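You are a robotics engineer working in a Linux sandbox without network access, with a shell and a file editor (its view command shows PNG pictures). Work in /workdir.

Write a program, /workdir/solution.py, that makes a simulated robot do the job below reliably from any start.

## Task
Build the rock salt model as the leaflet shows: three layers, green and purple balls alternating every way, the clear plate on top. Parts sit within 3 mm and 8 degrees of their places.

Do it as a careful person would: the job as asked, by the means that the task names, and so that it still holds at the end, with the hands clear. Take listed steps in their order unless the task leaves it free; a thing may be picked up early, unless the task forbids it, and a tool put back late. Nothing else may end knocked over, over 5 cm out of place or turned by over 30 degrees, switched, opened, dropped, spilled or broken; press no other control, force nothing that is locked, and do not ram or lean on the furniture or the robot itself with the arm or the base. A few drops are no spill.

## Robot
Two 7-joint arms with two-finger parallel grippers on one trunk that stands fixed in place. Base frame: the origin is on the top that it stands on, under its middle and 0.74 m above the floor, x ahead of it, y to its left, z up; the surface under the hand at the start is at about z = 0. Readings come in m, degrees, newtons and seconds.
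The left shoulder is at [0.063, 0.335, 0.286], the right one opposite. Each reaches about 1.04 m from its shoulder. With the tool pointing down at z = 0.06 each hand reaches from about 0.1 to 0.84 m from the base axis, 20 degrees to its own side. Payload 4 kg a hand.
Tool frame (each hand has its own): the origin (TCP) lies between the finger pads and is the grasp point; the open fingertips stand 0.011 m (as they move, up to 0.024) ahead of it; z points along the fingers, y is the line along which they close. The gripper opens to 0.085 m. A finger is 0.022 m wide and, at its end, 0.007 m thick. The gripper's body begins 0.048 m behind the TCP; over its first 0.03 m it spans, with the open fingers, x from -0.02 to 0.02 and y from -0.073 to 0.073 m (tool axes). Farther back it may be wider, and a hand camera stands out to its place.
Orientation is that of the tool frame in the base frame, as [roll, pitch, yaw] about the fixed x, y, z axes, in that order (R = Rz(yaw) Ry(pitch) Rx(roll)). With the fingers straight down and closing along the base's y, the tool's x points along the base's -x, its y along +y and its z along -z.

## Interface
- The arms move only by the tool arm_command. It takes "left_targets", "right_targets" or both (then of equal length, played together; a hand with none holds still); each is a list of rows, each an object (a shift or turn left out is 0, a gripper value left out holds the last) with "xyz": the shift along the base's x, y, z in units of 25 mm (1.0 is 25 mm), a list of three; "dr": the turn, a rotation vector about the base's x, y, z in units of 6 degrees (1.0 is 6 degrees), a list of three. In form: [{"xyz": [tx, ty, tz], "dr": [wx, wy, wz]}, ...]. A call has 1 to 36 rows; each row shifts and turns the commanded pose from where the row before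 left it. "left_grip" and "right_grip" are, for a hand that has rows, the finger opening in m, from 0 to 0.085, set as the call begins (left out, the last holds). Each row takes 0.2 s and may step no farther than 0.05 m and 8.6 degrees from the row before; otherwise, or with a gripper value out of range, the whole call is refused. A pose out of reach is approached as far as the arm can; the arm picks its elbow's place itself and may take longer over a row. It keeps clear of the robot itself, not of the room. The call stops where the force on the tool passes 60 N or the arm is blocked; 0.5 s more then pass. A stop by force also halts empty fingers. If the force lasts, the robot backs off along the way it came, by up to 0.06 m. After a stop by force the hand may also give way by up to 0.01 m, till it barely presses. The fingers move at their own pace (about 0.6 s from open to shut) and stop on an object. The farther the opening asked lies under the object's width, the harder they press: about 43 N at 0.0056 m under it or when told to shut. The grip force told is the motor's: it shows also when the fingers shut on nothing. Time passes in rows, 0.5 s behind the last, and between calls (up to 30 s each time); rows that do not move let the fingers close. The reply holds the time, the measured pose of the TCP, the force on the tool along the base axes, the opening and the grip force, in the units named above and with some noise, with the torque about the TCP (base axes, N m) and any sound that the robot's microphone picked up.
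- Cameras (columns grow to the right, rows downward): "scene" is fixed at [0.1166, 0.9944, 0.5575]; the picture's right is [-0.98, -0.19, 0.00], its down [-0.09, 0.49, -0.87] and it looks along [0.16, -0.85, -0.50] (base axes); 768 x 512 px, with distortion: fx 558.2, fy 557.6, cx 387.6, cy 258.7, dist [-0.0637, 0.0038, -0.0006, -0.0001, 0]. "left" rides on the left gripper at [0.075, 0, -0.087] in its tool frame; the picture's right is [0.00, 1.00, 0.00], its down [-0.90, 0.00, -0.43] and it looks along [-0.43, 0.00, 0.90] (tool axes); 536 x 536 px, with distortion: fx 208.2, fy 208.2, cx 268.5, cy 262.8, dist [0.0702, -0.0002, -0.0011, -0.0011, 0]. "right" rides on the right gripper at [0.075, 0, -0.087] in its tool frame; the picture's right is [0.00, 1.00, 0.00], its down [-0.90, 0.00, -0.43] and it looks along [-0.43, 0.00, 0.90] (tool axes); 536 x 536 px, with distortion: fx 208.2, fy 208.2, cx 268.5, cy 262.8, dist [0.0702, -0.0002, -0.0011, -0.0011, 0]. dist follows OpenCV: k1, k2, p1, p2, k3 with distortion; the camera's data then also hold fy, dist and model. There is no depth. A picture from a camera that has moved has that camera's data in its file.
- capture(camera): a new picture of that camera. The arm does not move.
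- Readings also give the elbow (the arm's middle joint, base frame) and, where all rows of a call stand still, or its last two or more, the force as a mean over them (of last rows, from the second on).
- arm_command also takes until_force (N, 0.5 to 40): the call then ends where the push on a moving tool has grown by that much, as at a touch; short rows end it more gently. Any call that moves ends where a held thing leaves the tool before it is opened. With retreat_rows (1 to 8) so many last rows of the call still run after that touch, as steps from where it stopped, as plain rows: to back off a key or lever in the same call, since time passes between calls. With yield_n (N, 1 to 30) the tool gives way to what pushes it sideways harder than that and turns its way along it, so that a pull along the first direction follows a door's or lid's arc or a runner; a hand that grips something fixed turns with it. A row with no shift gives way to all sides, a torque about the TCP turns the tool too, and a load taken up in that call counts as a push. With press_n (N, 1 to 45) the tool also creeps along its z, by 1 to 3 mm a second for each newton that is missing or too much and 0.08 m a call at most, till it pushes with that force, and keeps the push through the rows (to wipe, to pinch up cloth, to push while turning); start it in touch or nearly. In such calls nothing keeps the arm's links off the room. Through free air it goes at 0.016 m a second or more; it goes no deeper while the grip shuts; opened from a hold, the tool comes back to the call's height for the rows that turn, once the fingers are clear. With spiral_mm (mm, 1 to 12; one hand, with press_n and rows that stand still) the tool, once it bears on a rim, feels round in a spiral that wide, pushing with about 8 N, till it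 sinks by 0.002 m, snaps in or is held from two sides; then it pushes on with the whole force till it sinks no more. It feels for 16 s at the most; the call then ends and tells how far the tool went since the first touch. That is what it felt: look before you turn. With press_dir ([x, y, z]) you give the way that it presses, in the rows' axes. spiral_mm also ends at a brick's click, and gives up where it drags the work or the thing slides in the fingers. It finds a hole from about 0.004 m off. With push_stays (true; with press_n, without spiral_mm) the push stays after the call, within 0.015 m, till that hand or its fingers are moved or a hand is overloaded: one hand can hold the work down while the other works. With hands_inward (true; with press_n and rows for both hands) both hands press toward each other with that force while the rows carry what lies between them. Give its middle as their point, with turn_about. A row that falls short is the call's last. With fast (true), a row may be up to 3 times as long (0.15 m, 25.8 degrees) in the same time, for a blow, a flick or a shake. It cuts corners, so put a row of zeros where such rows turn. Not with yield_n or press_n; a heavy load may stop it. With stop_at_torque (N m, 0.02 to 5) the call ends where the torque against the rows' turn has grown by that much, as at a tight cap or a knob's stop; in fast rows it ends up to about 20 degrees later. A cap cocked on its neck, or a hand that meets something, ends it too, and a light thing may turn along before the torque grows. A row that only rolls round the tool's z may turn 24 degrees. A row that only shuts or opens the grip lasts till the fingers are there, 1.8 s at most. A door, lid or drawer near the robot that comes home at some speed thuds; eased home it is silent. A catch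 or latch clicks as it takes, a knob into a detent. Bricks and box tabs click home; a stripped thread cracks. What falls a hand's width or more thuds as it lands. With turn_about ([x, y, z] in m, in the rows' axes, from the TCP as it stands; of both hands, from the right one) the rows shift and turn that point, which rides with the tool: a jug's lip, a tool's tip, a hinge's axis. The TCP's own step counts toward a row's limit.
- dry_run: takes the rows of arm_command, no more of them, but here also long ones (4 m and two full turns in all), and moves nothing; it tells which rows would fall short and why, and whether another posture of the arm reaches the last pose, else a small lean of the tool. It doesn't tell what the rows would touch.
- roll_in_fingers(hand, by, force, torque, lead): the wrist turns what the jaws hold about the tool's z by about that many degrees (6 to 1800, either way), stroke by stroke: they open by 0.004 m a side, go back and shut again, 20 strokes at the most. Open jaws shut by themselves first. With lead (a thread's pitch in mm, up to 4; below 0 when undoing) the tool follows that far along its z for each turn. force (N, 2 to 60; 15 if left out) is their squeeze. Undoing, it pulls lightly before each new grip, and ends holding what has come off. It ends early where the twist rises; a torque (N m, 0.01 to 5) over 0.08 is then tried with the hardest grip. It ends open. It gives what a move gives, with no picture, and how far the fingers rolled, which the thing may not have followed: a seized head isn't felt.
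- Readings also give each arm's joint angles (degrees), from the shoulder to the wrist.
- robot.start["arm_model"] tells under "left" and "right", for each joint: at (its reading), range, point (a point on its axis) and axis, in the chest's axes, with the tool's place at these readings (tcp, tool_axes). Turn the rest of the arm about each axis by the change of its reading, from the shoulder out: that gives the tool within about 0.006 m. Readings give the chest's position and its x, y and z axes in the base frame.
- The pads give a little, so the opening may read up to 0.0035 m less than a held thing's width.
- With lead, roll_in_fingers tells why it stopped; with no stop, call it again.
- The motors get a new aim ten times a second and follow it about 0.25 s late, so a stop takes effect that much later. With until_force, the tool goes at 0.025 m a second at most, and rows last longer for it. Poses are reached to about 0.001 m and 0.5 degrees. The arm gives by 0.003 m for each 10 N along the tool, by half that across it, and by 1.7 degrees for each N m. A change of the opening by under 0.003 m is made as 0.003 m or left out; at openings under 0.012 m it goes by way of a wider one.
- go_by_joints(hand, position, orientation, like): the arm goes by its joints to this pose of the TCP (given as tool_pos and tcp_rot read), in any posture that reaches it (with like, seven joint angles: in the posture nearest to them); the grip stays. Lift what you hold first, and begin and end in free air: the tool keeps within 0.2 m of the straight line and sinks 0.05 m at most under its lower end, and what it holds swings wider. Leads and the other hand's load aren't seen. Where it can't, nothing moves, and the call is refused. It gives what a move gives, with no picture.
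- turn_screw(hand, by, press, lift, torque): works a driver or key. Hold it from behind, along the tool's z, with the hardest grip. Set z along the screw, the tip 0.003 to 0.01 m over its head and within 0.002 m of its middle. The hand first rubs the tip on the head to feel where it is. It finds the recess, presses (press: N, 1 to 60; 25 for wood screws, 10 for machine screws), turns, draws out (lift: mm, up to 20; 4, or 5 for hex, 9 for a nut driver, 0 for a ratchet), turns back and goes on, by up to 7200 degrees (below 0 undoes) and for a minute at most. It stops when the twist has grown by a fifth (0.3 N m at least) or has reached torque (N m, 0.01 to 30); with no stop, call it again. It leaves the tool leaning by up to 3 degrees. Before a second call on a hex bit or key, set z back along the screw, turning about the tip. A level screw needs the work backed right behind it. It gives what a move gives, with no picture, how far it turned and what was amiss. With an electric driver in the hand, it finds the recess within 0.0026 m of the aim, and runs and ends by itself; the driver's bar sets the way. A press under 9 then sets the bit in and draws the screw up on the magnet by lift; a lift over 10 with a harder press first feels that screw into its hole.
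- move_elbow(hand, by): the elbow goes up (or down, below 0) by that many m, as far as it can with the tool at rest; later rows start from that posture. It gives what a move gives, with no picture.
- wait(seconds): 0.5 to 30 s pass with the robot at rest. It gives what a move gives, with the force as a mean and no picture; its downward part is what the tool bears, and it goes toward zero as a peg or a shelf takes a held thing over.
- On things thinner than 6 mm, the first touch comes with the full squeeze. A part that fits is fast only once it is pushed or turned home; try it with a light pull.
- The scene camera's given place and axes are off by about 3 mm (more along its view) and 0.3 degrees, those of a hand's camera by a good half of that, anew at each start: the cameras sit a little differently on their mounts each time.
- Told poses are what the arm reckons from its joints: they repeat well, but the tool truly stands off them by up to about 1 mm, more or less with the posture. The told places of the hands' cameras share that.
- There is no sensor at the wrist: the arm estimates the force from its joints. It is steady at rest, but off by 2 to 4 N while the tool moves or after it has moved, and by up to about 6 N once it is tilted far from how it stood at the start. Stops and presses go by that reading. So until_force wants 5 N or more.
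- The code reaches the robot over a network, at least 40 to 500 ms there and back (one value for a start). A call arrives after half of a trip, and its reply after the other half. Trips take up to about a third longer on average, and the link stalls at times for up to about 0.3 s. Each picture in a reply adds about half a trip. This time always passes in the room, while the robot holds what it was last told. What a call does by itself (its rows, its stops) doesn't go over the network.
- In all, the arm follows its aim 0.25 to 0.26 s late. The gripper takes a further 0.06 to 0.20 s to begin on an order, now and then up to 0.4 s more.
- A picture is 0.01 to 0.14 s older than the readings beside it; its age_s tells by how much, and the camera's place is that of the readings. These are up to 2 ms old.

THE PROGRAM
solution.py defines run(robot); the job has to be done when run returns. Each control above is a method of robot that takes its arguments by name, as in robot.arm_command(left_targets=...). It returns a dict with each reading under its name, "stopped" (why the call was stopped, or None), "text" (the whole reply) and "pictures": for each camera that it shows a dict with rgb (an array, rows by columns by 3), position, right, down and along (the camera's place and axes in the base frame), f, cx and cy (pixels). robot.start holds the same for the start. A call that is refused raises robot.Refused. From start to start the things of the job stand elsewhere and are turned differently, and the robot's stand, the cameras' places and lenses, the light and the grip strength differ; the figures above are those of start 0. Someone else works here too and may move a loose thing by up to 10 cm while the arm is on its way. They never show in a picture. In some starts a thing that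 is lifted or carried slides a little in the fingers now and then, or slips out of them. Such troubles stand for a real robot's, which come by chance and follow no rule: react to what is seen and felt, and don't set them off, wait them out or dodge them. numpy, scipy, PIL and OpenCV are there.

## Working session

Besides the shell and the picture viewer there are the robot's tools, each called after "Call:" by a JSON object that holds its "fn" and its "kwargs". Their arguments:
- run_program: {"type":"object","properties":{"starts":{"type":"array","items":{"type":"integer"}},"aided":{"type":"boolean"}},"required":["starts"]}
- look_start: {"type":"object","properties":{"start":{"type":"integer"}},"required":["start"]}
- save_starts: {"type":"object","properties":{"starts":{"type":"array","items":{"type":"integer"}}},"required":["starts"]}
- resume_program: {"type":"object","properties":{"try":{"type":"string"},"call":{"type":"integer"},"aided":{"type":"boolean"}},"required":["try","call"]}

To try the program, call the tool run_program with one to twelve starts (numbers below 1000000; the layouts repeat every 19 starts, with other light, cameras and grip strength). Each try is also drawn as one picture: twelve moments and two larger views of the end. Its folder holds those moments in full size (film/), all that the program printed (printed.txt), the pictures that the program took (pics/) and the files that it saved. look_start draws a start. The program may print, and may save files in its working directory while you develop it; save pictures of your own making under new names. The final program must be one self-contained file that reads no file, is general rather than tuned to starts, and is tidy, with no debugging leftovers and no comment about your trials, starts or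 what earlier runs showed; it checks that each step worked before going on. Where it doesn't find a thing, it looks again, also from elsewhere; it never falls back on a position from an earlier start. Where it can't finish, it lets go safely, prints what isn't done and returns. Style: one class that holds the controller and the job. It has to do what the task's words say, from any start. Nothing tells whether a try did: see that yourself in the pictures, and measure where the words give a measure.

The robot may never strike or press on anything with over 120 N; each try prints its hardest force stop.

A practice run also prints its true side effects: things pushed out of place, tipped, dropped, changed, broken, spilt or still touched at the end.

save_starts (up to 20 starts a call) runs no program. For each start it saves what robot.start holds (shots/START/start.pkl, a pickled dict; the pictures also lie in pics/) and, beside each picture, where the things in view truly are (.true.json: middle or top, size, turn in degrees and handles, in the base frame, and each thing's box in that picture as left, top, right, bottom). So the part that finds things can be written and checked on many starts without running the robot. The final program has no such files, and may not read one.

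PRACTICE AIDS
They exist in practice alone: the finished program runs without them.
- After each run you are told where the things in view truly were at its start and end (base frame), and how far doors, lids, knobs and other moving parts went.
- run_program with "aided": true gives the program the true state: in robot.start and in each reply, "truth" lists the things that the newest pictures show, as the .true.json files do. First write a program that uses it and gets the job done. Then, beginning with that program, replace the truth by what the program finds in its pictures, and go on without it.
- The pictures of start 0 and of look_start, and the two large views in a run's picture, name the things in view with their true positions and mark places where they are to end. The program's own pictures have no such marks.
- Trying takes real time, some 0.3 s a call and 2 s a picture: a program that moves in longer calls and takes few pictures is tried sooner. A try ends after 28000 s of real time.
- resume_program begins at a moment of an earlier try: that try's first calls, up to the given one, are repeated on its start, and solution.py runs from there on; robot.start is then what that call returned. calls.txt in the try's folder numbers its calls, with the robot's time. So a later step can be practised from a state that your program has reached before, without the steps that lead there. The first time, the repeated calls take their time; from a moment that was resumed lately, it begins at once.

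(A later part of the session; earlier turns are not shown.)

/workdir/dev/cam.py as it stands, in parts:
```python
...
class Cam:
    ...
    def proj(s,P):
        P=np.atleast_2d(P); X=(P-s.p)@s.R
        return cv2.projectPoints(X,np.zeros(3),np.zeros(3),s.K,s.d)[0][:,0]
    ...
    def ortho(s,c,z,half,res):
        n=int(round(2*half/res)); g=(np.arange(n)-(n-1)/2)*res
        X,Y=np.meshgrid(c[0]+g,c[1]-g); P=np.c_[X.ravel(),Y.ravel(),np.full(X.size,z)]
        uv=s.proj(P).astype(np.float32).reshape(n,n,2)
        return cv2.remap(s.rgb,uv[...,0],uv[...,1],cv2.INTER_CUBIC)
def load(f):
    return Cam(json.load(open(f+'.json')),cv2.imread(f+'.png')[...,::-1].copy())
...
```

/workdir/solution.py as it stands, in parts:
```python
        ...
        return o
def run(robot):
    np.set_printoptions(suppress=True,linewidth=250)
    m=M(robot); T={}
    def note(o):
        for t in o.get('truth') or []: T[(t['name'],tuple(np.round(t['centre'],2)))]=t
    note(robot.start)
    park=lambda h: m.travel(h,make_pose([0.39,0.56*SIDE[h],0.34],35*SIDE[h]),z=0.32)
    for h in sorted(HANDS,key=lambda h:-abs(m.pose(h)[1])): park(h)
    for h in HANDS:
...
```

Call:
{"fn": "run_program", "kwargs": {"starts": [1], "aided": true}}

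```text
start 1: the program ran to its end; ended at 79 s after 41 calls; force stops 0; side effects: none; picture: runs/005_start1/film.png
truly, at the start (base frame, m): lattice base middle [0.402, -0.076, 0.083], turned -100.0 degrees; green chloride ball middle [0.384, -0.233, 0.022], turned 25.0 degrees; purple sodium ball middle [0.27, -0.072, 0.022], turned 153.0 degrees; green chloride ball middle [0.453, -0.309, 0.022], turned -111.0 degrees; purple sodium ball middle [0.246, -0.173, 0.022], turned 138.0 degrees; purple sodium ball middle [0.326, -0.421, 0.011], turned 7.0 degrees; green chloride ball middle [0.416, -0.457, 0.022], turned 44.0 degrees; purple sodium ball middle [0.377, 0.105, 0.034], turned 51.0 degrees; green chloride ball middle [0.42, 0.038, 0.022], turned 145.0 degrees; green chloride ball middle [0.274, 0.056, 0.022], turned 89.0 degrees; purple sodium ball middle [0.276, -0.03, 0.022], turned 46.0 degrees; green chloride ball middle [0.444, 0.14, 0.022], turned -20.0 degrees; purple sodium ball middle [0.302, 0.263, 0.022], turned -103.0 degrees; top plate middle [0.135, -0.462, 0.014], turned 97.0 degrees; peg board middle [0.32, -0.3, 0.014], turned -83.0 degrees; peg board middle [0.344, 0.132, 0.014], turned -91.0 degrees
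truly, at the end (base frame, m): lattice base middle [0.402, -0.076, 0.083], turned -100.0 degrees; green chloride ball middle [0.384, -0.233, 0.022], turned 25.0 degrees; purple sodium ball middle [0.27, -0.072, 0.022], turned 153.0 degrees; green chloride ball middle [0.453, -0.309, 0.022], turned -111.0 degrees; purple sodium ball middle [0.246, -0.173, 0.022], turned 138.0 degrees; purple sodium ball middle [0.326, -0.421, 0.011], turned 7.0 degrees; green chloride ball middle [0.416, -0.457, 0.022], turned 44.0 degrees; purple sodium ball middle [0.377, 0.105, 0.034], turned 51.0 degrees; green chloride ball middle [0.42, 0.038, 0.022], turned 145.0 degrees; green chloride ball middle [0.274, 0.056, 0.022], turned 89.0 degrees; purple sodium ball middle [0.276, -0.03, 0.022], turned 46.0 degrees; green chloride ball middle [0.444, 0.14, 0.022], turned -20.0 degrees; purple sodium ball middle [0.302, 0.263, 0.022], turned -103.0 degrees; top plate middle [0.135, -0.462, 0.014], turned 97.0 degrees; peg board middle [0.32, -0.3, 0.014], turned -83.0 degrees
0.33 -0.27  0.33 -0.    0.    0.  ] err [-0.7  0.6  0.2] [-0.1 -0.  -0.3] F [0.9, -2.5, -1.2] w 0.0852 0.0 J [-40  -5 -48 105  -3  78  -7] [ 0. 78. 13.] de [-0.01  0.03 -0.  ] None
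r [  0.28  -0.1    0.33 100.     0.     0.  ] err [0.8 0.  0.5] [ 0.3 -0.3  0.1] F [1.5, -2.1, 0.2] w 0.0852 0.0 J [-17   9 -71  99   8  79  45] [ -0.  78. -54.] de [ 0.04 -0.03 -0.  ] None
r [  0.402  -0.076   0.24  156.612   0.      0.   ] err [ 0.3 -0.8 -0.6] [-0.2  0.2  0.1] F [0.2, -1.5, -0.7] w 0.0852 0.0 J [ -6  38 -72  94  37  76  85] [   0.   65. -120.] de [ 0.14 -0.12 -0.06] None
r [ 0.402 -0.076  0.24  36.612  0.     0.   ] err [-0.6  0.9  1.1] [-0.2  0.1  0. ] F [0.4, -1.7, -0.6] w 0.0852 0.1 J [  9  24 -39  94  16  67 -16] [ 0. 65.  0.] de [ 0.05 -0.06 -0.01] None
r [  0.402  -0.076   0.24  -83.388   0.      0.   ] err [-0.5 -0.6 -1. ] [ 0.2 -0.1  0.2] F [1.0, -1.6, 0.1] w 0.0852 0.1 J [  28   20  -11   96    4   65 -124] [  0.  65. 120.] de [ 0.01 -0.02 -0.  ] None
r [  0.384  -0.233   0.24  -90.      0.      0.   ] err [ 0.1  0.  -0.3] [ 0.1  0.1 -0.2] F [1.9, -0.9, 0.4] w 0.0484 0.1 J [  12    9   -5  110    1   61 -107] [ -0.  61. 107.] de [ 0.   -0.01  0.  ] None
r [  0.384  -0.233   0.1   -90.      0.      0.   ] err [ 0.  -0.5  0.1] [-0.4 -0.2  0. ] F [0.8, -1.4, 0.6] w 0.048 0.1 J [  12   23   -6  124    4   33 -111] [  0.  33. 107.] de [ 0.   -0.02 -0.  ] None
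r [  0.326  -0.421   0.24  -90.      0.      0.   ] err [-0.2  0.7  0.7] [ 0.1 -0.   0.1] F [1.2, -0.5, -0.8] w 0.048 0.1 J [-11   1   9 119   0  60 -71] [-0. 60. 71.] de [-0. -0.  0.] None
r [  0.326  -0.421   0.1   -90.      0.      0.   ] err [ 0.   0.  -0.2] [0.2 0.1 0. ] F [0.9, -0.6, 0.0] w 0.048 0.2 J [-13  18   8 134  -5  28 -65] [-0. 29. 71.] de [0.   0.01 0.  ] None
r [  0.39  -0.56   0.34 -35.     0.     0.  ] err [0.  0.4 0.4] [ 0.2 -0.2  0.1] F [1.4, -1.4, -0.5] w 0.048 0.0 J [-23  13  16  86  -4  82   4] [-0. 81.  0.] de [ 0.01  0.01 -0.  ] None
{'stopped': None, 'text': 'left hand would fall short: row 2, 3 (row 2: joint 4 at its end (1 is at the shoulder); short by 0.11 m and 0.0 degrees; no clear posture reaches the last pose from here; it does with the tool turned by [-28.0, 11.0, 0.0] degrees about the base axes)', 'left hand would fall short': 'row 2, 3 (row 2: joint 4 at its end (1 is at the shoulder); short by 0.11 m and 0.0 degrees; no clear posture reaches the last pose from here; it does with the tool turned by [-28.0, 11.0, 0.0] degrees about the base axes)', 'pictures': {}}
```

```bash
cd /workdir && sed -i 's/^def run(robot):/_f=open("log.txt","w")\nimport builtins\ndef print(*a): builtins.print(*a,file=_f,flush=True)\ndef run(robot):/' solution.py && cp solution.py dev/collect1.py
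```

```text
(no output)
```

Call:
{"fn": "run_program", "kwargs": {"starts": [0,2,3,5,9,10,11,13,15,16,18,12], "aided": true}}

```text
start 0: the program ran to its end; ended at 94 s after 41 calls; force stops 0; side effects: none; picture: runs/006_start0/film.png
truly, at the start (base frame, m): lattice base middle [0.382, 0.17, 0.083], turned -170.0 degrees; green chloride ball middle [0.187, -0.154, 0.022], turned 67.0 degrees; purple sodium ball middle [0.371, -0.046, 0.022], turned -86.0 degrees; green chloride ball middle [0.35, -0.24, 0.022], turned -17.0 degrees; purple sodium ball middle [0.385, -0.004, 0.022], turned 99.0 degrees; purple sodium ball middle [0.303, 0.032, 0.034], turned -64.0 degrees; green chloride ball middle [0.421, 0.05, 0.022], turned -144.0 degrees; purple sodium ball middle [0.208, 0.238, 0.022], turned -84.0 degrees; green chloride ball middle [0.184, 0.173, 0.022], turned 148.0 degrees; green chloride ball middle [0.28, 0.539, 0.022], turned 121.0 degrees; purple sodium ball middle [0.237, 0.134, 0.022], turned 110.0 degrees; green chloride ball middle [0.15, 0.497, 0.022], turned -93.0 degrees; purple sodium ball middle [0.328, 0.277, 0.022], turned 90.0 degrees; top plate middle [0.147, 0.005, 0.014], turned 165.0 degrees; peg board middle [0.295, -0.03, 0.014], turned -90.0 degrees; leaflet middle [0.622, 0.185, 0.133], turned -95.0 degrees
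truly, at the end (base frame, m): lattice base middle [0.382, 0.17, 0.083], turned -170.0 degrees; green chloride ball middle [0.187, -0.154, 0.022], turned 67.0 degrees; purple sodium ball middle [0.371, -0.046, 0.022], turned -86.0 degrees; green chloride ball middle [0.35, -0.24, 0.022], turned -17.0 degrees; purple sodium ball middle [0.385, -0.004, 0.022], turned 99.0 degrees; purple sodium ball middle [0.303, 0.032, 0.034], turned -64.0 degrees; green chloride ball middle [0.421, 0.05, 0.022], turned -144.0 degrees; purple sodium ball middle [0.208, 0.238, 0.022], turned -84.0 degrees; green chloride ball middle [0.184, 0.173, 0.022], turned 148.0 degrees; green chloride ball middle [0.28, 0.539, 0.022], turned 121.0 degrees; purple sodium ball middle [0.237, 0.134, 0.022], turned 110.0 degrees; green chloride ball middle [0.15, 0.497, 0.022], turned -93.0 degrees; purple sodium ball middle [0.328, 0.277, 0.022], turned 90.0 degrees; top plate middle [0.147, 0.005, 0.014], turned 165.0 degrees; collection rack middle [0.355, -0.755, 0.042], turned -90.0 degrees; peg board middle [0.242, 0.432, 0.014], turned -75.0 degrees

start 2: the program ran to its end; ended at 86 s after 41 calls; force stops 0; side effects: none; picture: runs/006_start2/film.png
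truly, at the start (base frame, m): lattice base middle [0.447, -0.004, 0.083], turned 101.0 degrees; green chloride ball middle [0.347, -0.159, 0.034], turned -9.0 degrees; purple sodium ball middle [0.223, 0.061, 0.022], turned -91.0 degrees; green chloride ball middle [0.23, -0.249, 0.022], turned 130.0 degrees; purple sodium ball middle [0.28, -0.187, 0.022], turned 38.0 degrees; purple sodium ball middle [0.233, -0.183, 0.022], turned -141.0 degrees; green chloride ball middle [0.433, -0.21, 0.022], turned 54.0 degrees; purple sodium ball middle [0.397, 0.319, 0.022], turned -36.0 degrees; green chloride ball middle [0.465, 0.171, 0.022], turned 61.0 degrees; green chloride ball middle [0.399, 0.118, 0.022], turned 68.0 degrees; purple sodium ball middle [0.34, -0.058, 0.022], turned -94.0 degrees; green chloride ball middle [0.261, 0.291, 0.034], turned -56.0 degrees; purple sodium ball middle [0.426, 0.245, 0.022], turned -68.0 degrees; top plate middle [0.4, -0.337, 0.014], turned 38.0 degrees; peg board middle [0.302, 0.269, 0.014], turned -123.0 degrees; leaflet middle [0.686, -0.015, 0.133], turned -90.0 degrees
truly, at the end (base frame, m): lattice base middle [0.447, -0.004, 0.083], turned 101.0 degrees; green chloride ball middle [0.347, -0.159, 0.034], turned -9.0 degrees; purple sodium ball middle [0.223, 0.061, 0.022], turned -91.0 degrees; green chloride ball middle [0.23, -0.249, 0.022], turned 130.0 degrees; purple sodium ball middle [0.28, -0.187, 0.022], turned 38.0 degrees; purple sodium ball middle [0.233, -0.183, 0.022], turned -141.0 degrees; green chloride ball middle [0.433, -0.21, 0.022], turned 54.0 degrees; purple sodium ball middle [0.397, 0.319, 0.022], turned -36.0 degrees; green chloride ball middle [0.465, 0.171, 0.022], turned 61.0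 degrees; green chloride ball middle [0.399, 0.118, 0.022], turned 68.0 degrees; purple sodium ball middle [0.34, -0.058, 0.022], turned -94.0 degrees; green chloride ball middle [0.261, 0.291, 0.034], turned -56.0 degrees; purple sodium ball middle [0.426, 0.245, 0.022], turned -68.0 degrees; top plate middle [0.4, -0.337, 0.014], turned 38.0 degrees

start 3: the program ran to its end; ended at 112 s after 45 calls; force stops 0; side effects: none; picture: runs/006_start3/film.png
truly, at the start (base frame, m): lattice base middle [0.359, 0.066, 0.083], turned 173.0 degrees; green chloride ball middle [0.207, -0.075, 0.022], turned 110.0 degrees; purple sodium ball middle [0.221, -0.212, 0.022], turned -11.0 degrees; green chloride ball middle [0.196, -0.131, 0.022], turned 6.0 degrees; purple sodium ball middle [0.394, -0.152, 0.022], turned 60.0 degrees; purple sodium ball middle [0.182, -0.204, 0.022], turned -112.0 degrees; green chloride ball middle [0.333, -0.047, 0.015], turned 1.0 degrees; purple sodium ball middle [0.389, 0.395, 0.022], turned 57.0 degrees; green chloride ball middle [0.38, 0.207, 0.022], turned -90.0 degrees; green chloride ball middle [0.228, 0.103, 0.022], turned -29.0 degrees; purple sodium ball middle [0.288, 0.39, 0.022], turned 1.0 degrees; green chloride ball middle [0.169, 0.115, 0.022], turned -173.0 degrees; purple sodium ball middle [0.17, 0.049, 0.022], turned 95.0 degrees; top plate middle [0.304, -0.381, 0.014], turned 64.0 degrees; leaflet middle [0.576, 0.142, 0.133], turned -83.0 degrees; peg board middle [0.302, -0.163, 0.014], turned -89.0 degrees
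truly, at the end (base frame, m): lattice base middle [0.359, 0.066, 0.083], turned 173.0 degrees; green chloride ball middle [0.207, -0.075, 0.022], turned 110.0 degrees; purple sodium ball middle [0.221, -0.212, 0.022], turned -11.0 degrees; green chloride ball middle [0.196, -0.131, 0.022], turned 6.0 degrees; purple sodium ball middle [0.394, -0.152, 0.022], turned 60.0 degrees; purple sodium ball middle [0.182, -0.204, 0.022], turned -112.0 degrees; green chloride ball middle [0.333, -0.047, 0.015], turned 1.0 degrees; purple sodium ball middle [0.389, 0.395, 0.022], turned 57.0 degrees; green chloride ball middle [0.38, 0.207, 0.022], turned -90.0 degrees; green chloride ball middle [0.228, 0.103, 0.022], turned -29.0 degrees; purple sodium ball middle [0.288, 0.39, 0.022], turned 1.0 degrees; green chloride ball middle [0.169, 0.115, 0.022], turned -173.0 degrees; purple sodium ball middle [0.17, 0.049, 0.022], turned 95.0 degrees; top plate middle [0.304, -0.381, 0.014], turned 64.0 degrees; collection rack middle [0.355, -0.855, 0.042], turned -90.0 degrees; peg board middle [0.295, 0.29, 0.014], turned -90.0 degrees

start 5: the program ran to its end; ended at 80 s after 37 calls; force stops 0; side effects: none; picture: runs/006_start5/film.png
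truly, at the start (base frame, m): lattice base middle [0.339, 0.141, 0.083], turned -87.0 degrees; green chloride ball middle [0.137, 0.134, 0.022], turned -22.0 degrees; purple sodium ball middle [0.361, -0.06, 0.022], turned 26.0 degrees; green chloride ball middle [0.229, -0.037, 0.034], turned -42.0 degrees; purple sodium ball middle [0.275, -0.255, 0.022], turned 164.0 degrees; purple sodium ball middle [0.353, 0.014, 0.022], turned 25.0 degrees; green chloride ball middle [0.204, 0.074, 0.022], turned -167.0 degrees; purple sodium ball middle [0.345, 0.36, 0.022], turned -161.0 degrees; green chloride ball middle [0.154, 0.363, 0.022], turned -118.0 degrees; purple sodium ball middle [0.136, 0.212, 0.022], turned -14.0 degrees; green chloride ball middle [0.321, 0.259, 0.022], turned -119.0 degrees; purple sodium ball middle [0.214, 0.225, 0.022], turned 54.0 degrees; top plate middle [0.137, -0.187, 0.014], turned 73.0 degrees; leaflet middle [0.563, 0.108, 0.133], turned -83.0 degrees; peg board middle [0.245, -0.03, 0.014], turned -90.0 degrees; peg board middle [0.245, 0.39, 0.014], turned -90.0 degrees
truly, at the end (base frame, m): lattice base middle [0.383, 0.141, 0.083], turned -88.0 degrees; green chloride ball middle [0.137, 0.134, 0.022], turned -22.0 degrees; purple sodium ball middle [0.361, -0.06, 0.022], turned 26.0 degrees; green chloride ball middle [0.229, -0.037, 0.034], turned -42.0 degrees; purple sodium ball middle [0.275, -0.255, 0.022], turned 164.0 degrees; purple sodium ball middle [0.353, 0.014, 0.022], turned 25.0 degrees; green chloride ball middle [0.204, 0.074, 0.022], turned -167.0 degrees; purple sodium ball middle [0.345, 0.36, 0.022], turned -161.0 degrees; green chloride ball middle [0.137, 0.474, 0.022], turned 79.0 degrees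; green chloride ball middle [0.154, 0.363, 0.022], turned -118.0 degrees; purple sodium ball middle [0.136, 0.212, 0.022], turned -14.0 degrees; green chloride ball middle [0.321, 0.259, 0.022], turned -119.0 degrees; purple sodium ball middle [0.214, 0.225, 0.022], turned 54.0 degrees; top plate middle [0.137, -0.187, 0.014], turned 73.0 degrees; collection rack middle [0.305, -0.755, 0.042], turned -90.0 degrees; peg board middle [0.245, 0.39, 0.014], turned -90.0 degrees

start 9: the program ran to its end; ended at 88 s after 41 calls; force stops 0; side effects: none; picture: runs/006_start9/film.png
truly, at the start (base frame, m): lattice base middle [0.406, 0.033, 0.083], turned 2.0 degrees; green chloride ball middle [0.28, -0.086, 0.022], turned 52.0 degrees; purple sodium ball middle [0.221, -0.015, 0.022], turned -100.0 degrees; green chloride ball middle [0.462, -0.236, 0.022], turned 112.0 degrees; purple sodium ball middle [0.376, -0.134, 0.034], turned 139.0 degrees; purple sodium ball middle [0.427, -0.099, 0.022], turned -43.0 degrees; green chloride ball middle [0.266, -0.169, 0.022], turned 7.0 degrees; purple sodium ball middle [0.25, 0.063, 0.022], turned 110.0 degrees; green chloride ball middle [0.227, 0.147, 0.022], turned 50.0 degrees; green chloride ball middle [0.449, 0.235, 0.022], turned 63.0 degrees; purple sodium ball middle [0.335, 0.147, 0.022], turned 61.0 degrees; green chloride ball middle [0.264, 0.34, 0.022], turned -169.0 degrees; purple sodium ball middle [0.269, 0.285, 0.022], turned -13.0 degrees; top plate middle [0.398, -0.364, 0.014], turned 49.0 degrees; peg board middle [0.345, 0.24, 0.014], turned -90.0 degrees; leaflet middle [0.625, 0.062, 0.133], turned -79.0 degrees
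truly, at the end (base frame, m): lattice base middle [0.406, 0.033, 0.083], turned 2.0 degrees; green chloride ball middle [0.28, -0.086, 0.022], turned 52.0 degrees; purple sodium ball middle [0.221, -0.015, 0.022], turned -100.0 degrees; green chloride ball middle [0.462, -0.236, 0.022], turned 112.0 degrees; purple sodium ball middle [0.376, -0.134, 0.034], turned 139.0 degrees; purple sodium ball middle [0.427, -0.099, 0.022], turned -43.0 degrees; green chloride ball middle [0.266, -0.169, 0.022], turned 7.0 degrees; purple sodium ball middle [0.25, 0.063, 0.022], turned 110.0 degrees; green chloride ball middle [0.227, 0.147, 0.022], turned 50.0 degrees; green chloride ball middle [0.449, 0.235, 0.022], turned 63.0 degrees; purple sodium ball middle [0.335, 0.147, 0.022], turned 61.0 degrees; green chloride ball middle [0.264, 0.34, 0.022], turned -169.0 degrees; purple sodium ball middle [0.269, 0.285, 0.022], turned -13.0 degrees; top plate middle [0.398, -0.364, 0.014], turned 49.0 degrees

start 10: the program ran to its end; ended at 95 s after 37 calls; force stops 0; side effects: none; picture: runs/006_start10/film.png
truly, at the start (base frame, m): lattice base middle [0.335, 0.063, 0.083], turned 89.0 degrees; green chloride ball middle [0.146, 0.012, 0.022], turned -11.0 degrees; purple sodium ball middle [0.122, 0.057, 0.022], turned 173.0 degrees; green chloride ball middle [0.296, -0.352, 0.022], turned -91.0 degrees; purple sodium ball middle [0.334, 0.181, 0.022], turned -109.0 degrees; purple sodium ball middle [0.162, -0.36, 0.022], turned 80.0 degrees; green chloride ball middle [0.333, -0.119, 0.022], turned -88.0 degrees; purple sodium ball middle [0.212, 0.436, 0.022], turned 79.0 degrees; green chloride ball middle [0.373, -0.064, 0.022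], turned -136.0 degrees; green chloride ball middle [0.165, 0.386, 0.022], turned -8.0 degrees; green chloride ball middle [0.321, 0.227, 0.022], turned 7.0 degrees; purple sodium ball middle [0.156, 0.136, 0.022], turned -106.0 degrees; top plate middle [0.053, -0.188, 0.014], turned -100.0 degrees; leaflet middle [0.554, 0.131, 0.133], turned -91.0 degrees; peg board middle [0.245, 0.29, 0.014], turned -90.0 degrees; peg board middle [0.245, -0.13, 0.014], turned -90.0 degrees
truly, at the end (base frame, m): lattice base middle [0.335, 0.063, 0.083], turned 89.0 degrees; green chloride ball middle [0.146, 0.012, 0.022], turned -11.0 degrees; purple sodium ball middle [0.122, 0.057, 0.022], turned 173.0 degrees; green chloride ball middle [0.296, -0.352, 0.022], turned -91.0 degrees; purple sodium ball middle [0.334, 0.181, 0.022], turned -109.0 degrees; purple sodium ball middle [0.162, -0.36, 0.022], turned 80.0 degrees; green chloride ball middle [0.333, -0.119, 0.022], turned -88.0 degrees; purple sodium ball middle [0.212, 0.436, 0.022], turned 79.0 degrees; green chloride ball middle [0.373, -0.064, 0.022], turned -136.0 degrees; green chloride ball middle [0.165, 0.386, 0.022], turned -8.0 degrees; purple sodium ball middle [0.141, 0.21, 0.022], turned -102.0 degrees; green chloride ball middle [0.321, 0.227, 0.022], turned 7.0 degrees; purple sodium ball middle [0.156, 0.136, 0.022], turned -106.0 degrees; top plate middle [0.053, -0.188, 0.014], turned -100.0 degrees; collection rack middle [0.305, -0.855, 0.042], turned -90.0 degrees

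start 11: the program ran to its end; ended at 86 s after 41 calls; force stops 0; side effects: none; picture: runs/006_start11/film.png
truly, at the start (base frame, m): lattice base middle [0.333, 0.166, 0.083], turned -88.0 degrees; green chloride ball middle [0.469, 0.06, 0.022], turned 128.0 degrees; purple sodium ball middle [0.28, -0.247, 0.022], turned 42.0 degrees; green chloride ball middle [0.351, -0.259, 0.022], turned -168.0 degrees; purple sodium ball middle [0.451, -0.039, 0.022], turned -21.0 degrees; purple sodium ball middle [0.355, -0.026, 0.034], turned 26.0 degrees; green chloride ball middle [0.408, -0.146, 0.022], turned 92.0 degrees; purple sodium ball middle [0.443, 0.29, 0.022], turned 13.0 degrees; green chloride ball middle [0.317, 0.441, 0.022], turned 135.0 degrees; green chloride ball middle [0.217, 0.139, 0.022], turned 45.0 degrees; purple sodium ball middle [0.346, 0.349, 0.034], turned -74.0 degrees; green chloride ball middle [0.267, 0.291, 0.022], turned -60.0 degrees; purple sodium ball middle [0.267, 0.342, 0.022], turned -132.0 degrees; top plate middle [0.111, 0.012, 0.014], turned -100.0 degrees; peg board middle [0.351, -0.046, 0.014], turned -101.0 degrees; leaflet middle [0.655, 0.182, 0.133], turned -87.0 degrees
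truly, at the end (base frame, m): lattice base middle [0.333, 0.166, 0.083], turned -88.0 degrees; green chloride ball middle [0.469, 0.06, 0.022], turned 128.0 degrees; purple sodium ball middle [0.28, -0.247, 0.022], turned 42.0 degrees; green chloride ball middle [0.383, -0.219, 0.022], turned -168.0 degrees; purple sodium ball middle [0.451, -0.039, 0.022], turned -21.0 degrees; purple sodium ball middle [0.355, -0.026, 0.034], turned 26.0 degrees; green chloride ball middle [0.408, -0.146, 0.022], turned 92.0 degrees; purple sodium ball middle [0.443, 0.29, 0.022], turned 13.0 degrees; green chloride ball middle [0.317, 0.441, 0.022], turned 135.0 degrees; green chloride ball middle [0.217, 0.139, 0.022], turned 45.0 degrees; purple sodium ball middle [0.346, 0.349, 0.034], turned -74.0 degrees; green chloride ball middle [0.267, 0.291, 0.022], turned -60.0 degrees; purple sodium ball middle [0.267, 0.342, 0.022], turned -132.0 degrees; top plate middle [0.111, 0.012, 0.014], turned -100.0 degrees; collection rack middle [0.405, -0.805, 0.042], turned -90.0 degrees; peg board middle [0.345, 0.34, 0.014], turned -90.0 degrees

start 13: the program ran to its end; ended at 91 s after 45 calls; force stops 0; side effects: none; picture: runs/006_start13/film.png
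truly, at the start (base frame, m): lattice base middle [0.287, 0.008, 0.083], turned 84.0 degrees; green chloride ball middle [0.166, -0.133, 0.022], turned -115.0 degrees; purple sodium ball middle [0.398, -0.073, 0.022], turned -172.0 degrees; green chloride ball middle [0.389, -0.15, 0.016], turned 87.0 degrees; purple sodium ball middle [0.371, -0.288, 0.022], turned -12.0 degrees; purple sodium ball middle [0.243, -0.335, 0.022], turned 165.0 degrees; green chloride ball middle [0.283, -0.11, 0.022], turned -30.0 degrees; purple sodium ball middle [0.171, 0.139, 0.022], turned 14.0 degrees; green chloride ball middle [0.388, 0.135, 0.022], turned -132.0 degrees; green chloride ball middle [0.222, 0.202, 0.022], turned 97.0 degrees; purple sodium ball middle [0.386, 0.076, 0.022], turned -10.0 degrees; green chloride ball middle [0.375, 0.279, 0.022], turned 9.0 degrees; purple sodium ball middle [0.218, 0.149, 0.022], turned -91.0 degrees; top plate middle [0.416, -0.384, 0.014], turned 174.0 degrees; leaflet middle [0.625, -0.1, 0.133], turned -93.0 degrees; peg board middle [0.295, -0.24, 0.014], turned -84.0 degrees
truly, at the end (base frame, m): lattice base middle [0.287, 0.008, 0.083], turned 84.0 degrees; green chloride ball middle [0.166, -0.133, 0.022], turned -115.0 degrees; purple sodium ball middle [0.398, -0.073, 0.022], turned -172.0 degrees; green chloride ball middle [0.389, -0.15, 0.016], turned 87.0 degrees; purple sodium ball middle [0.371, -0.288, 0.022], turned -12.0 degrees; purple sodium ball middle [0.243, -0.335, 0.022], turned 165.0 degrees; green chloride ball middle [0.283, -0.11, 0.022], turned -30.0 degrees; purple sodium ball middle [0.171, 0.139, 0.022], turned 14.0 degrees; green chloride ball middle [0.388, 0.135, 0.022], turned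 -132.0 degrees; green chloride ball middle [0.222, 0.202, 0.022], turned 97.0 degrees; purple sodium ball middle [0.386, 0.076, 0.022], turned -10.0 degrees; green chloride ball middle [0.375, 0.279, 0.022], turned 9.0 degrees; purple sodium ball middle [0.218, 0.149, 0.022], turned -91.0 degrees; top plate middle [0.416, -0.384, 0.014], turned 174.0 degrees

start 15: the program ran to its end; ended at 101 s after 41 calls; force stops 0; side effects: none; picture: runs/006_start15/film.png
truly, at the start (base frame, m): lattice base middle [0.33, 0.126, 0.083], turned 96.0 degrees; green chloride ball middle [0.172, 0.042, 0.022], turned -99.0 degrees; purple sodium ball middle [0.263, -0.24, 0.022], turned 133.0 degrees; green chloride ball middle [0.204, -0.278, 0.022], turned -23.0 degrees; purple sodium ball middle [0.214, 0.182, 0.022], turned 128.0 degrees; purple sodium ball middle [0.26, -0.07, 0.034], turned 30.0 degrees; green chloride ball middle [0.378, -0.219, 0.022], turned 0.0 degrees; purple sodium ball middle [0.276, 0.483, 0.022], turned 112.0 degrees; green chloride ball middle [0.219, 0.128, 0.022], turned -169.0 degrees; green chloride ball middle [0.193, 0.271, 0.022], turned 39.0 degrees; purple sodium ball middle [0.356, 0.359, 0.022], turned -105.0 degrees; green chloride ball middle [0.39, 0.277, 0.022], turned -64.0 degrees; purple sodium ball middle [0.218, 0.389, 0.022], turned -41.0 degrees; top plate middle [0.353, -0.298, 0.014], turned -159.0 degrees; leaflet middle [0.545, 0.02, 0.133], turned -83.0 degrees; peg board middle [0.239, -0.111, 0.014], turned -107.0 degrees
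truly, at the end (base frame, m): lattice base middle [0.33, 0.126, 0.083], turned 96.0 degrees; green chloride ball middle [0.172, 0.042, 0.022], turned -99.0 degrees; purple sodium ball middle [0.263, -0.24, 0.022], turned 133.0 degrees; green chloride ball middle [0.204, -0.278, 0.022], turned -23.0 degrees; purple sodium ball middle [0.214, 0.182, 0.022], turned 128.0 degrees; purple sodium ball middle [0.26, -0.07, 0.034], turned 30.0 degrees; green chloride ball middle [0.378, -0.219, 0.022], turned 0.0 degrees; purple sodium ball middle [0.276, 0.483, 0.022], turned 112.0 degrees; green chloride ball middle [0.219, 0.128, 0.022], turned -169.0 degrees; green chloride ball middle [0.193, 0.271, 0.022], turned 39.0 degrees; purple sodium ball middle [0.356, 0.359, 0.022], turned -105.0 degrees; green chloride ball middle [0.39, 0.277, 0.022], turned -64.0 degrees; purple sodium ball middle [0.218, 0.389, 0.022], turned -41.0 degrees; top plate middle [0.353, -0.298, 0.014], turned -159.0 degrees; collection rack middle [0.355, -0.805, 0.042], turned -90.0 degrees; peg board middle [0.295, 0.34, 0.014], turned -90.0 degrees

start 16: the program ran to its end; ended at 77 s after 37 calls; force stops 0; side effects: none; picture: runs/006_start16/film.png
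truly, at the start (base frame, m): lattice base middle [0.384, -0.049, 0.083], turned -73.0 degrees; green chloride ball middle [0.427, -0.256, 0.022], turned 105.0 degrees; purple sodium ball middle [0.38, -0.468, 0.022], turned 117.0 degrees; green chloride ball middle [0.223, -0.114, 0.022], turned -81.0 degrees; purple sodium ball middle [0.326, -0.173, 0.022], turned -16.0 degrees; purple sodium ball middle [0.428, -0.324, 0.022], turned 70.0 degrees; green chloride ball middle [0.341, -0.326, 0.034], turned -47.0 degrees; purple sodium ball middle [0.257, 0.208, 0.022], turned -90.0 degrees; green chloride ball middle [0.31, 0.183, 0.034], turned 115.0 degrees; green chloride ball middle [0.446, 0.124, 0.022], turned 134.0 degrees; purple sodium ball middle [0.357, 0.267, 0.022], turned -160.0 degrees; green chloride ball middle [0.421, 0.219, 0.022], turned -139.0 degrees; purple sodium ball middle [0.228, 0.116, 0.022], turned -127.0 degrees; top plate middle [0.147, -0.446, 0.014], turned 24.0 degrees; leaflet middle [0.589, -0.168, 0.133], turned -91.0 degrees; peg board middle [0.345, 0.14, 0.014], turned -90.0 degrees
truly, at the end (base frame, m): lattice base middle [0.384, -0.049, 0.083], turned -73.0 degrees; green chloride ball middle [0.427, -0.256, 0.022], turned 105.0 degrees; purple sodium ball middle [0.38, -0.468, 0.022], turned 117.0 degrees; green chloride ball middle [0.223, -0.114, 0.022], turned -81.0 degrees; purple sodium ball middle [0.326, -0.173, 0.022], turned -16.0 degrees; purple sodium ball middle [0.428, -0.324, 0.022], turned 70.0 degrees; green chloride ball middle [0.341, -0.326, 0.034], turned -47.0 degrees; purple sodium ball middle [0.257, 0.208, 0.022], turned -90.0 degrees; green chloride ball middle [0.31, 0.183, 0.034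], turned 115.0 degrees; green chloride ball middle [0.446, 0.124, 0.022], turned 134.0 degrees; purple sodium ball middle [0.357, 0.267, 0.022], turned -160.0 degrees; green chloride ball middle [0.421, 0.219, 0.022], turned -139.0 degrees; purple sodium ball middle [0.228, 0.116, 0.022], turned -127.0 degrees; top plate middle [0.147, -0.446, 0.014], turned 24.0 degrees; peg board middle [0.345, -0.28, 0.014], turned -90.0 degrees

start 18: the program ran to its end; ended at 77 s after 37 calls; force stops 0; side effects: none; picture: runs/006_start18/film.png
truly, at the start (base frame, m): lattice base middle [0.279, -0.056, 0.083], turned -88.0 degrees; green chloride ball middle [0.206, 0.051, 0.022], turned 167.0 degrees; green chloride ball middle [0.372, -0.322, 0.022], turned 98.0 degrees; purple sodium ball middle [0.319, -0.359, 0.022], turned -145.0 degrees; purple sodium ball middle [0.396, -0.214, 0.022], turned -73.0 degrees; green chloride ball middle [0.21, -0.172, 0.022], turned -117.0 degrees; purple sodium ball middle [0.165, -0.026, 0.022], turned 65.0 degrees; green chloride ball middle [0.411, -0.055, 0.022], turned -104.0 degrees; green chloride ball middle [0.204, 0.167, 0.022], turned 105.0 degrees; purple sodium ball middle [0.39, 0.301, 0.022], turned 130.0 degrees; green chloride ball middle [0.394, 0.251, 0.022], turned 58.0 degrees; purple sodium ball middle [0.273, 0.325, 0.022], turned 81.0 degrees; top plate middle [0.226, -0.479, 0.014], turned 49.0 degrees; leaflet middle [0.576, -0.138, 0.133], turned -93.0 degrees; peg board middle [0.286, -0.228, 0.014], turned -90.0 degrees; peg board middle [0.295, 0.19, 0.014], turned -90.0 degrees
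truly, at the end (base frame, m): lattice base middle [0.279, -0.056, 0.083], turned -88.0 degrees; green chloride ball middle [0.206, 0.051, 0.022], turned 167.0 degrees; purple sodium ball middle [0.174, -0.353, 0.022], turned -34.0 degrees; green chloride ball middle [0.372, -0.322, 0.022], turned 98.0 degrees; purple sodium ball middle [0.319, -0.359, 0.022], turned -145.0 degrees; purple sodium ball middle [0.396, -0.214, 0.022], turned -73.0 degrees; green chloride ball middle [0.21, -0.172, 0.022], turned -117.0 degrees; purple sodium ball middle [0.165, -0.026, 0.022], turned 65.0 degrees; green chloride ball middle [0.411, -0.055, 0.022], turned -104.0 degrees; green chloride ball middle [0.204, 0.167, 0.022], turned 105.0 degrees; purple sodium ball middle [0.39, 0.301, 0.022], turned 130.0 degrees; green chloride ball middle [0.394, 0.251, 0.022], turned 58.0 degrees; purple sodium ball middle [0.273, 0.325, 0.022], turned 81.0 degrees; top plate middle [0.226, -0.479, 0.014], turned 49.0 degrees

start 12: the program ran to its end; ended at 96 s after 37 calls; force stops 0; side effects: none; picture: runs/006_start12/film.png
truly, at the start (base frame, m): lattice base middle [0.456, 0.029, 0.083], turned -114.0 degrees; green chloride ball middle [0.46, 0.212, 0.022], turned 133.0 degrees; purple sodium ball middle [0.232, -0.176, 0.022], turned 179.0 degrees; green chloride ball middle [0.258, -0.229, 0.022], turned 93.0 degrees; purple sodium ball middle [0.426, -0.233, 0.022], turned -107.0 degrees; purple sodium ball middle [0.408, -0.156, 0.022], turned -87.0 degrees; green chloride ball middle [0.325, -0.14, 0.034], turned 19.0 degrees; purple sodium ball middle [0.299, 0.378, 0.022], turned 17.0 degrees; green chloride ball middle [0.289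, 0.146, 0.022], turned -171.0 degrees; green chloride ball middle [0.237, 0.143, 0.022], turned 93.0 degrees; purple sodium ball middle [0.23, 0.012, 0.022], turned -178.0 degrees; green chloride ball middle [0.245, 0.351, 0.022], turned 35.0 degrees; purple sodium ball middle [0.223, 0.101, 0.022], turned 87.0 degrees; top plate middle [0.205, -0.327, 0.014], turned -133.0 degrees; peg board middle [0.342, 0.249, 0.014], turned -87.0 degrees; leaflet middle [0.678, 0.073, 0.133], turned -93.0 degrees
truly, at the end (base frame, m): lattice base middle [0.456, 0.029, 0.083], turned -114.0 degrees; green chloride ball middle [0.46, 0.212, 0.022], turned 133.0 degrees; purple sodium ball middle [0.232, -0.176, 0.022], turned 179.0 degrees; green chloride ball middle [0.258, -0.229, 0.022], turned 93.0 degrees; purple sodium ball middle [0.426, -0.233, 0.022], turned -107.0 degrees; purple sodium ball middle [0.408, -0.156, 0.022], turned -87.0 degrees; green chloride ball middle [0.325, -0.14, 0.034], turned 19.0 degrees; purple sodium ball middle [0.299, 0.378, 0.022], turned 17.0 degrees; green chloride ball middle [0.289, 0.146, 0.022], turned -171.0 degrees; green chloride ball middle [0.237, 0.143, 0.022], turned 93.0 degrees; purple sodium ball middle [0.23, 0.012, 0.022], turned -178.0 degrees; green chloride ball middle [0.245, 0.351, 0.022], turned 35.0 degrees; purple sodium ball middle [0.223, 0.101, 0.022], turned 87.0 degrees; top plate middle [0.205, -0.327, 0.014], turned -133.0 degrees
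```

```bash
cd /workdir; ls runs; grep -hv "None$" runs/*/log.txt | grep -v "^{" | cut -c1-300
```

```text
002_start0
003_start0
004_start0
005_start1
006_start0
006_start10
006_start11
006_start12
006_start13
006_start15
006_start16
006_start18
006_start2
006_start3
006_start5
006_start9
```

```bash
cd /workdir
cat > dev/data.py <<'E'
import glob,pickle,cv2,numpy as np
def shots(pat,tag=''):
    for f in sorted(glob.glob('/workdir/runs/'+pat+'/c[0-9]*.pkl')):
        d=pickle.load(open(f,'rb'))
        if tag in d['tag']:
            d['pic']['rgb']=cv2.imread(f[:-4]+'.png')[...,::-1].copy(); d['name']=f.split('/')[-2][4:]+'/'+f[-7:-4]; yield d
def sheet(ims,cols,out,names=None):
    h=max(i.shape[0] for i in ims); w=max(i.shape[1] for i in ims); rows=(len(ims)+cols-1)//cols
    M=np.zeros((rows*h,cols*w,3),np.uint8)
    for k,i in enumerate(ims):
        i=np.ascontiguousarray(i if i.ndim==3 else np.dstack([i]*3)).copy()
        if names: cv2.putText(i,names[k],(3,12),0,0.4,(255,255,0),1)
        M[k//cols*h:k//cols*h+i.shape[0],k%cols*w:k%cols*w+i.shape[1]]=i
    cv2.imwrite(out,M[...,::-1])
def crop(rgb,uv,half,scale):
    return cv2.resize(cv2.getRectSubPix(rgb,(2*half,2*half),tuple(map(float,uv))),None,fx=scale,fy=scale,interpolation=cv2.INTER_CUBIC)
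E
python3 - <<'E'
import sys; sys.path.insert(0,'dev')
from data import *; from cam import *
ims=[];nm=[]
for d in shots('00[56]*','hover'):
    c=Cam(d['pic']); p=np.array(d['state'][d['hand']+'_tool_pos'])
    t=min(d['truth'],key=lambda t:np.linalg.norm((t['centre']-p)[:2]))
    if t['name']=='top plate': ims.append(c.ortho(t['centre'],0.004,0.06,0.0004)); nm.append(d['name']+' %d'%t['yaw'])
    elif t['tilt']>20: ims.append(crop(c.rgb,c.proj(np.array(t['centre']))[0],40,3.75)); nm.append(d['name']+' %d'%t['yaw'])
for s in (3,5,10):
    d=list(shots(f'006_start{s}','survey'))[2]; c=Cam(d['pic']); ims.append(c.ortho([0.05,0],0.0,0.15,0.001)); nm.append(d['name'])
sheet(ims,5,'dev/a.png',nm)
E
```

```text
(no output)
```

View /workdir/dev/a.png

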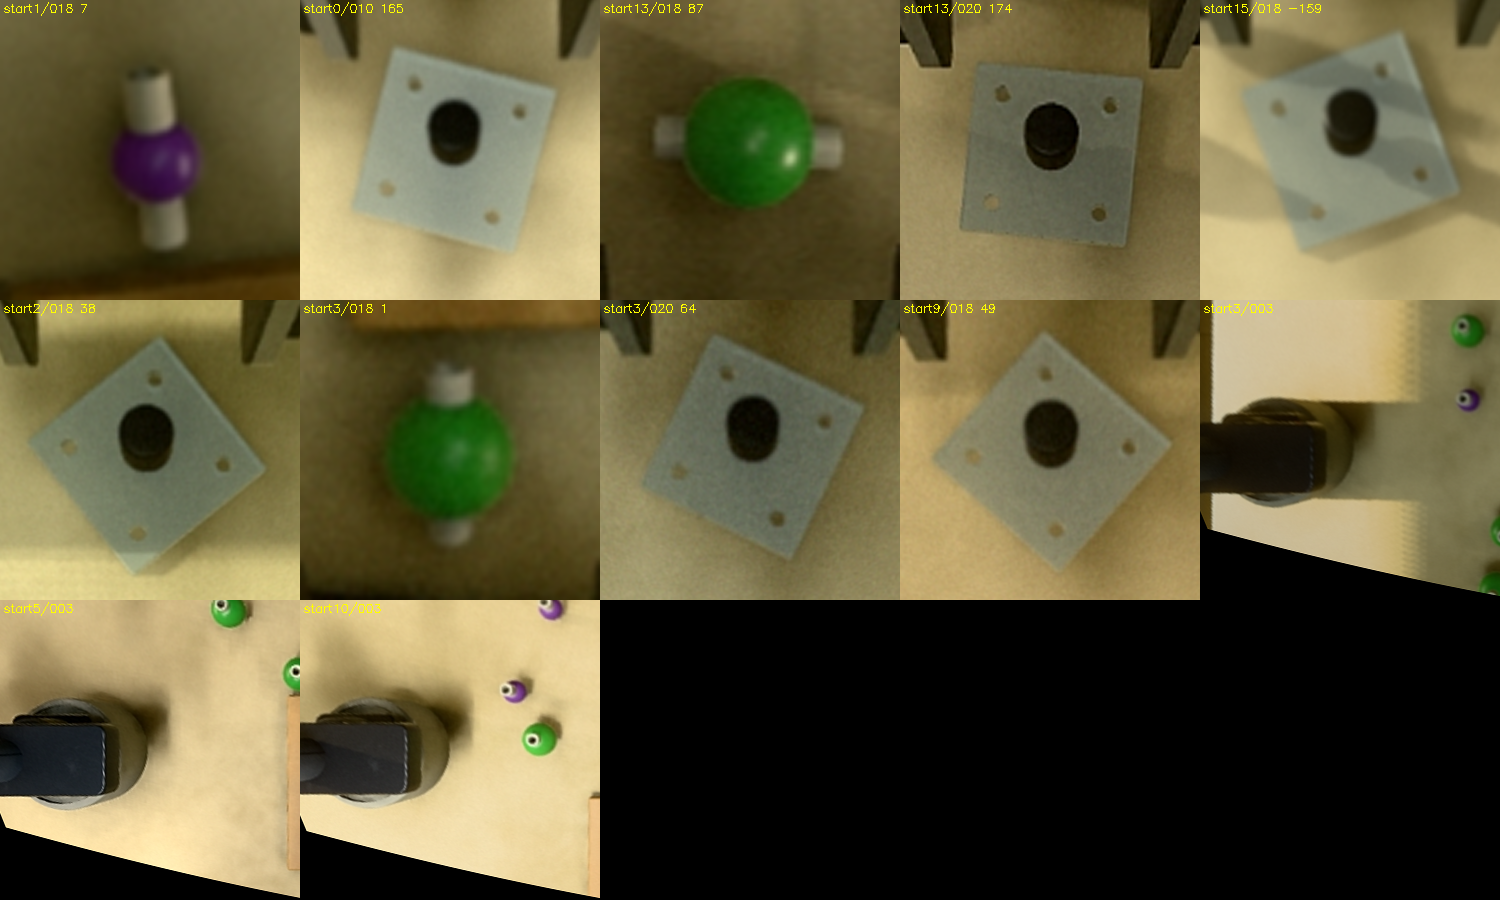

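```bash
cd /workdir
python3 - <<'E'
import sys; sys.path.insert(0,'dev')
from data import *; from cam import *
np.set_printoptions(precision=2,suppress=True,linewidth=200)
import collections
S=collections.defaultdict(list)
rng=np.random.default_rng(0)
for d in shots('00[56]*'):
    if d['tag'] not in('survey','calib'): continue
    c=Cam(d['pic']); im=cv2.GaussianBlur(c.rgb.astype(np.float32),(0,0),0.7); L=np.log(im+8)
    F=np.dstack([L[...,1]-L[...,0],L[...,2]-L[...,1],L.mean(2)])
    ref=np.median(F[:290].reshape(-1,3),0); S['ref'].append(ref[None])
    def add(n,P):
        uv=np.round(c.proj(P)).astype(int); ok=(uv[:,0]>0)&(uv[:,0]<536)&(uv[:,1]>0)&(uv[:,1]<285)
        if ok.sum()>20: S[n].append(np.median(F[uv[ok,1],uv[ok,0]],0)[None]-ref); S[n+'_abs'].append(np.median(F[uv[ok,1],uv[ok,0]],0)[None])
    for t in d['truth']:
        C=np.array(t['centre']); a=np.radians(t['yaw']); u=np.array([np.cos(a),np.sin(a),0]); v=np.array([-u[1],u[0],0]); g=rng.uniform(-1,1,(80,2))
        if 'ball' in t['name']: add(t['name'][:5],C+(g[:,:1]*u+g[:,1:]*v)*t['size'][0]*0.35)
        for n,z,k in(('lattice base',0.02,0.48),('top plate',0.004,0.48),('peg board',0.012,0.48)):
            if t['name']==n: add(n,C*[1,1,0]+[0,0,z]+(g[:,:1]*u*t['size'][0]+g[:,1:]*v*t['size'][1])*k)
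        if t['name']=='leaflet':
            add('paper',C*[1,1,0]+g[:,:1]*u*0.2+v*(-0.09)+[0,0,0.008]); add('table',C*[1,1,0]+g[:,:1]*u*0.2+v*(-0.115))
for k in sorted(S):
    A=np.vstack(S[k])
    if '_abs' in k and k[:5] not in('green','purpl'): continue
    print(k.ljust(14),len(A),'g/r',np.percentile(A[:,0],[1,10,50,90,99]),'b/g',np.percentile(A[:,1],[1,10,50,90,99]),'L',np.percentile(A[:,2],[1,10,50,90,99]))
E
```

```text
green          482 g/r [0.35 0.56 0.85 1.08 1.31] b/g [-1.47 -1.28 -0.9  -0.48 -0.22] L [-1.38 -1.23 -0.81 -0.3   0.25]
green_abs      482 g/r [0.28 0.46 0.74 1.   1.26] b/g [-1.86 -1.71 -1.31 -0.89 -0.63] L [3.3  3.58 4.03 4.62 5.05]
lattice base   130 g/r [-0.01  0.01  0.06  0.14  0.18] b/g [-0.37 -0.22 -0.03  0.2   0.3 ] L [-1.84 -1.49 -1.05 -0.5  -0.07]
paper          81 g/r [0.   0.01 0.04 0.07 0.11] b/g [0.08 0.13 0.19 0.28 0.32] L [-0.18  0.03  0.37  0.55  0.75]
peg board      133 g/r [-0.26 -0.23 -0.18 -0.1  -0.07] b/g [-1.   -0.83 -0.32 -0.04  0.05] L [-0.99 -0.64 -0.26  0.07  0.32]
purpl          454 g/r [-0.97 -0.66 -0.29 -0.09 -0.02] b/g [0.25 0.38 0.66 1.2  1.53] L [-1.07 -0.82 -0.45  0.04  0.48]
purpl_abs      454 g/r [-1.06 -0.75 -0.39 -0.2  -0.12] b/g [-0.2  -0.05  0.26  0.8   1.14] L [3.55 3.98 4.43 4.9  5.3 ]
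ref            156 g/r [-0.18 -0.15 -0.1  -0.05  0.19] b/g [-0.64 -0.52 -0.4  -0.31 -0.24] L [4.29 4.53 4.87 5.1  5.32]
table          85 g/r [-0.06 -0.03 -0.01  0.02  0.08] b/g [-0.16 -0.09 -0.02  0.06  0.11] L [-0.73 -0.29 -0.    0.22  0.31]
top plate      40 g/r [-0.11  0.04  0.11  0.14  0.15] b/g [0.09 0.11 0.17 0.22 0.28] L [-0.27 -0.19 -0.04  0.16  0.24]
```

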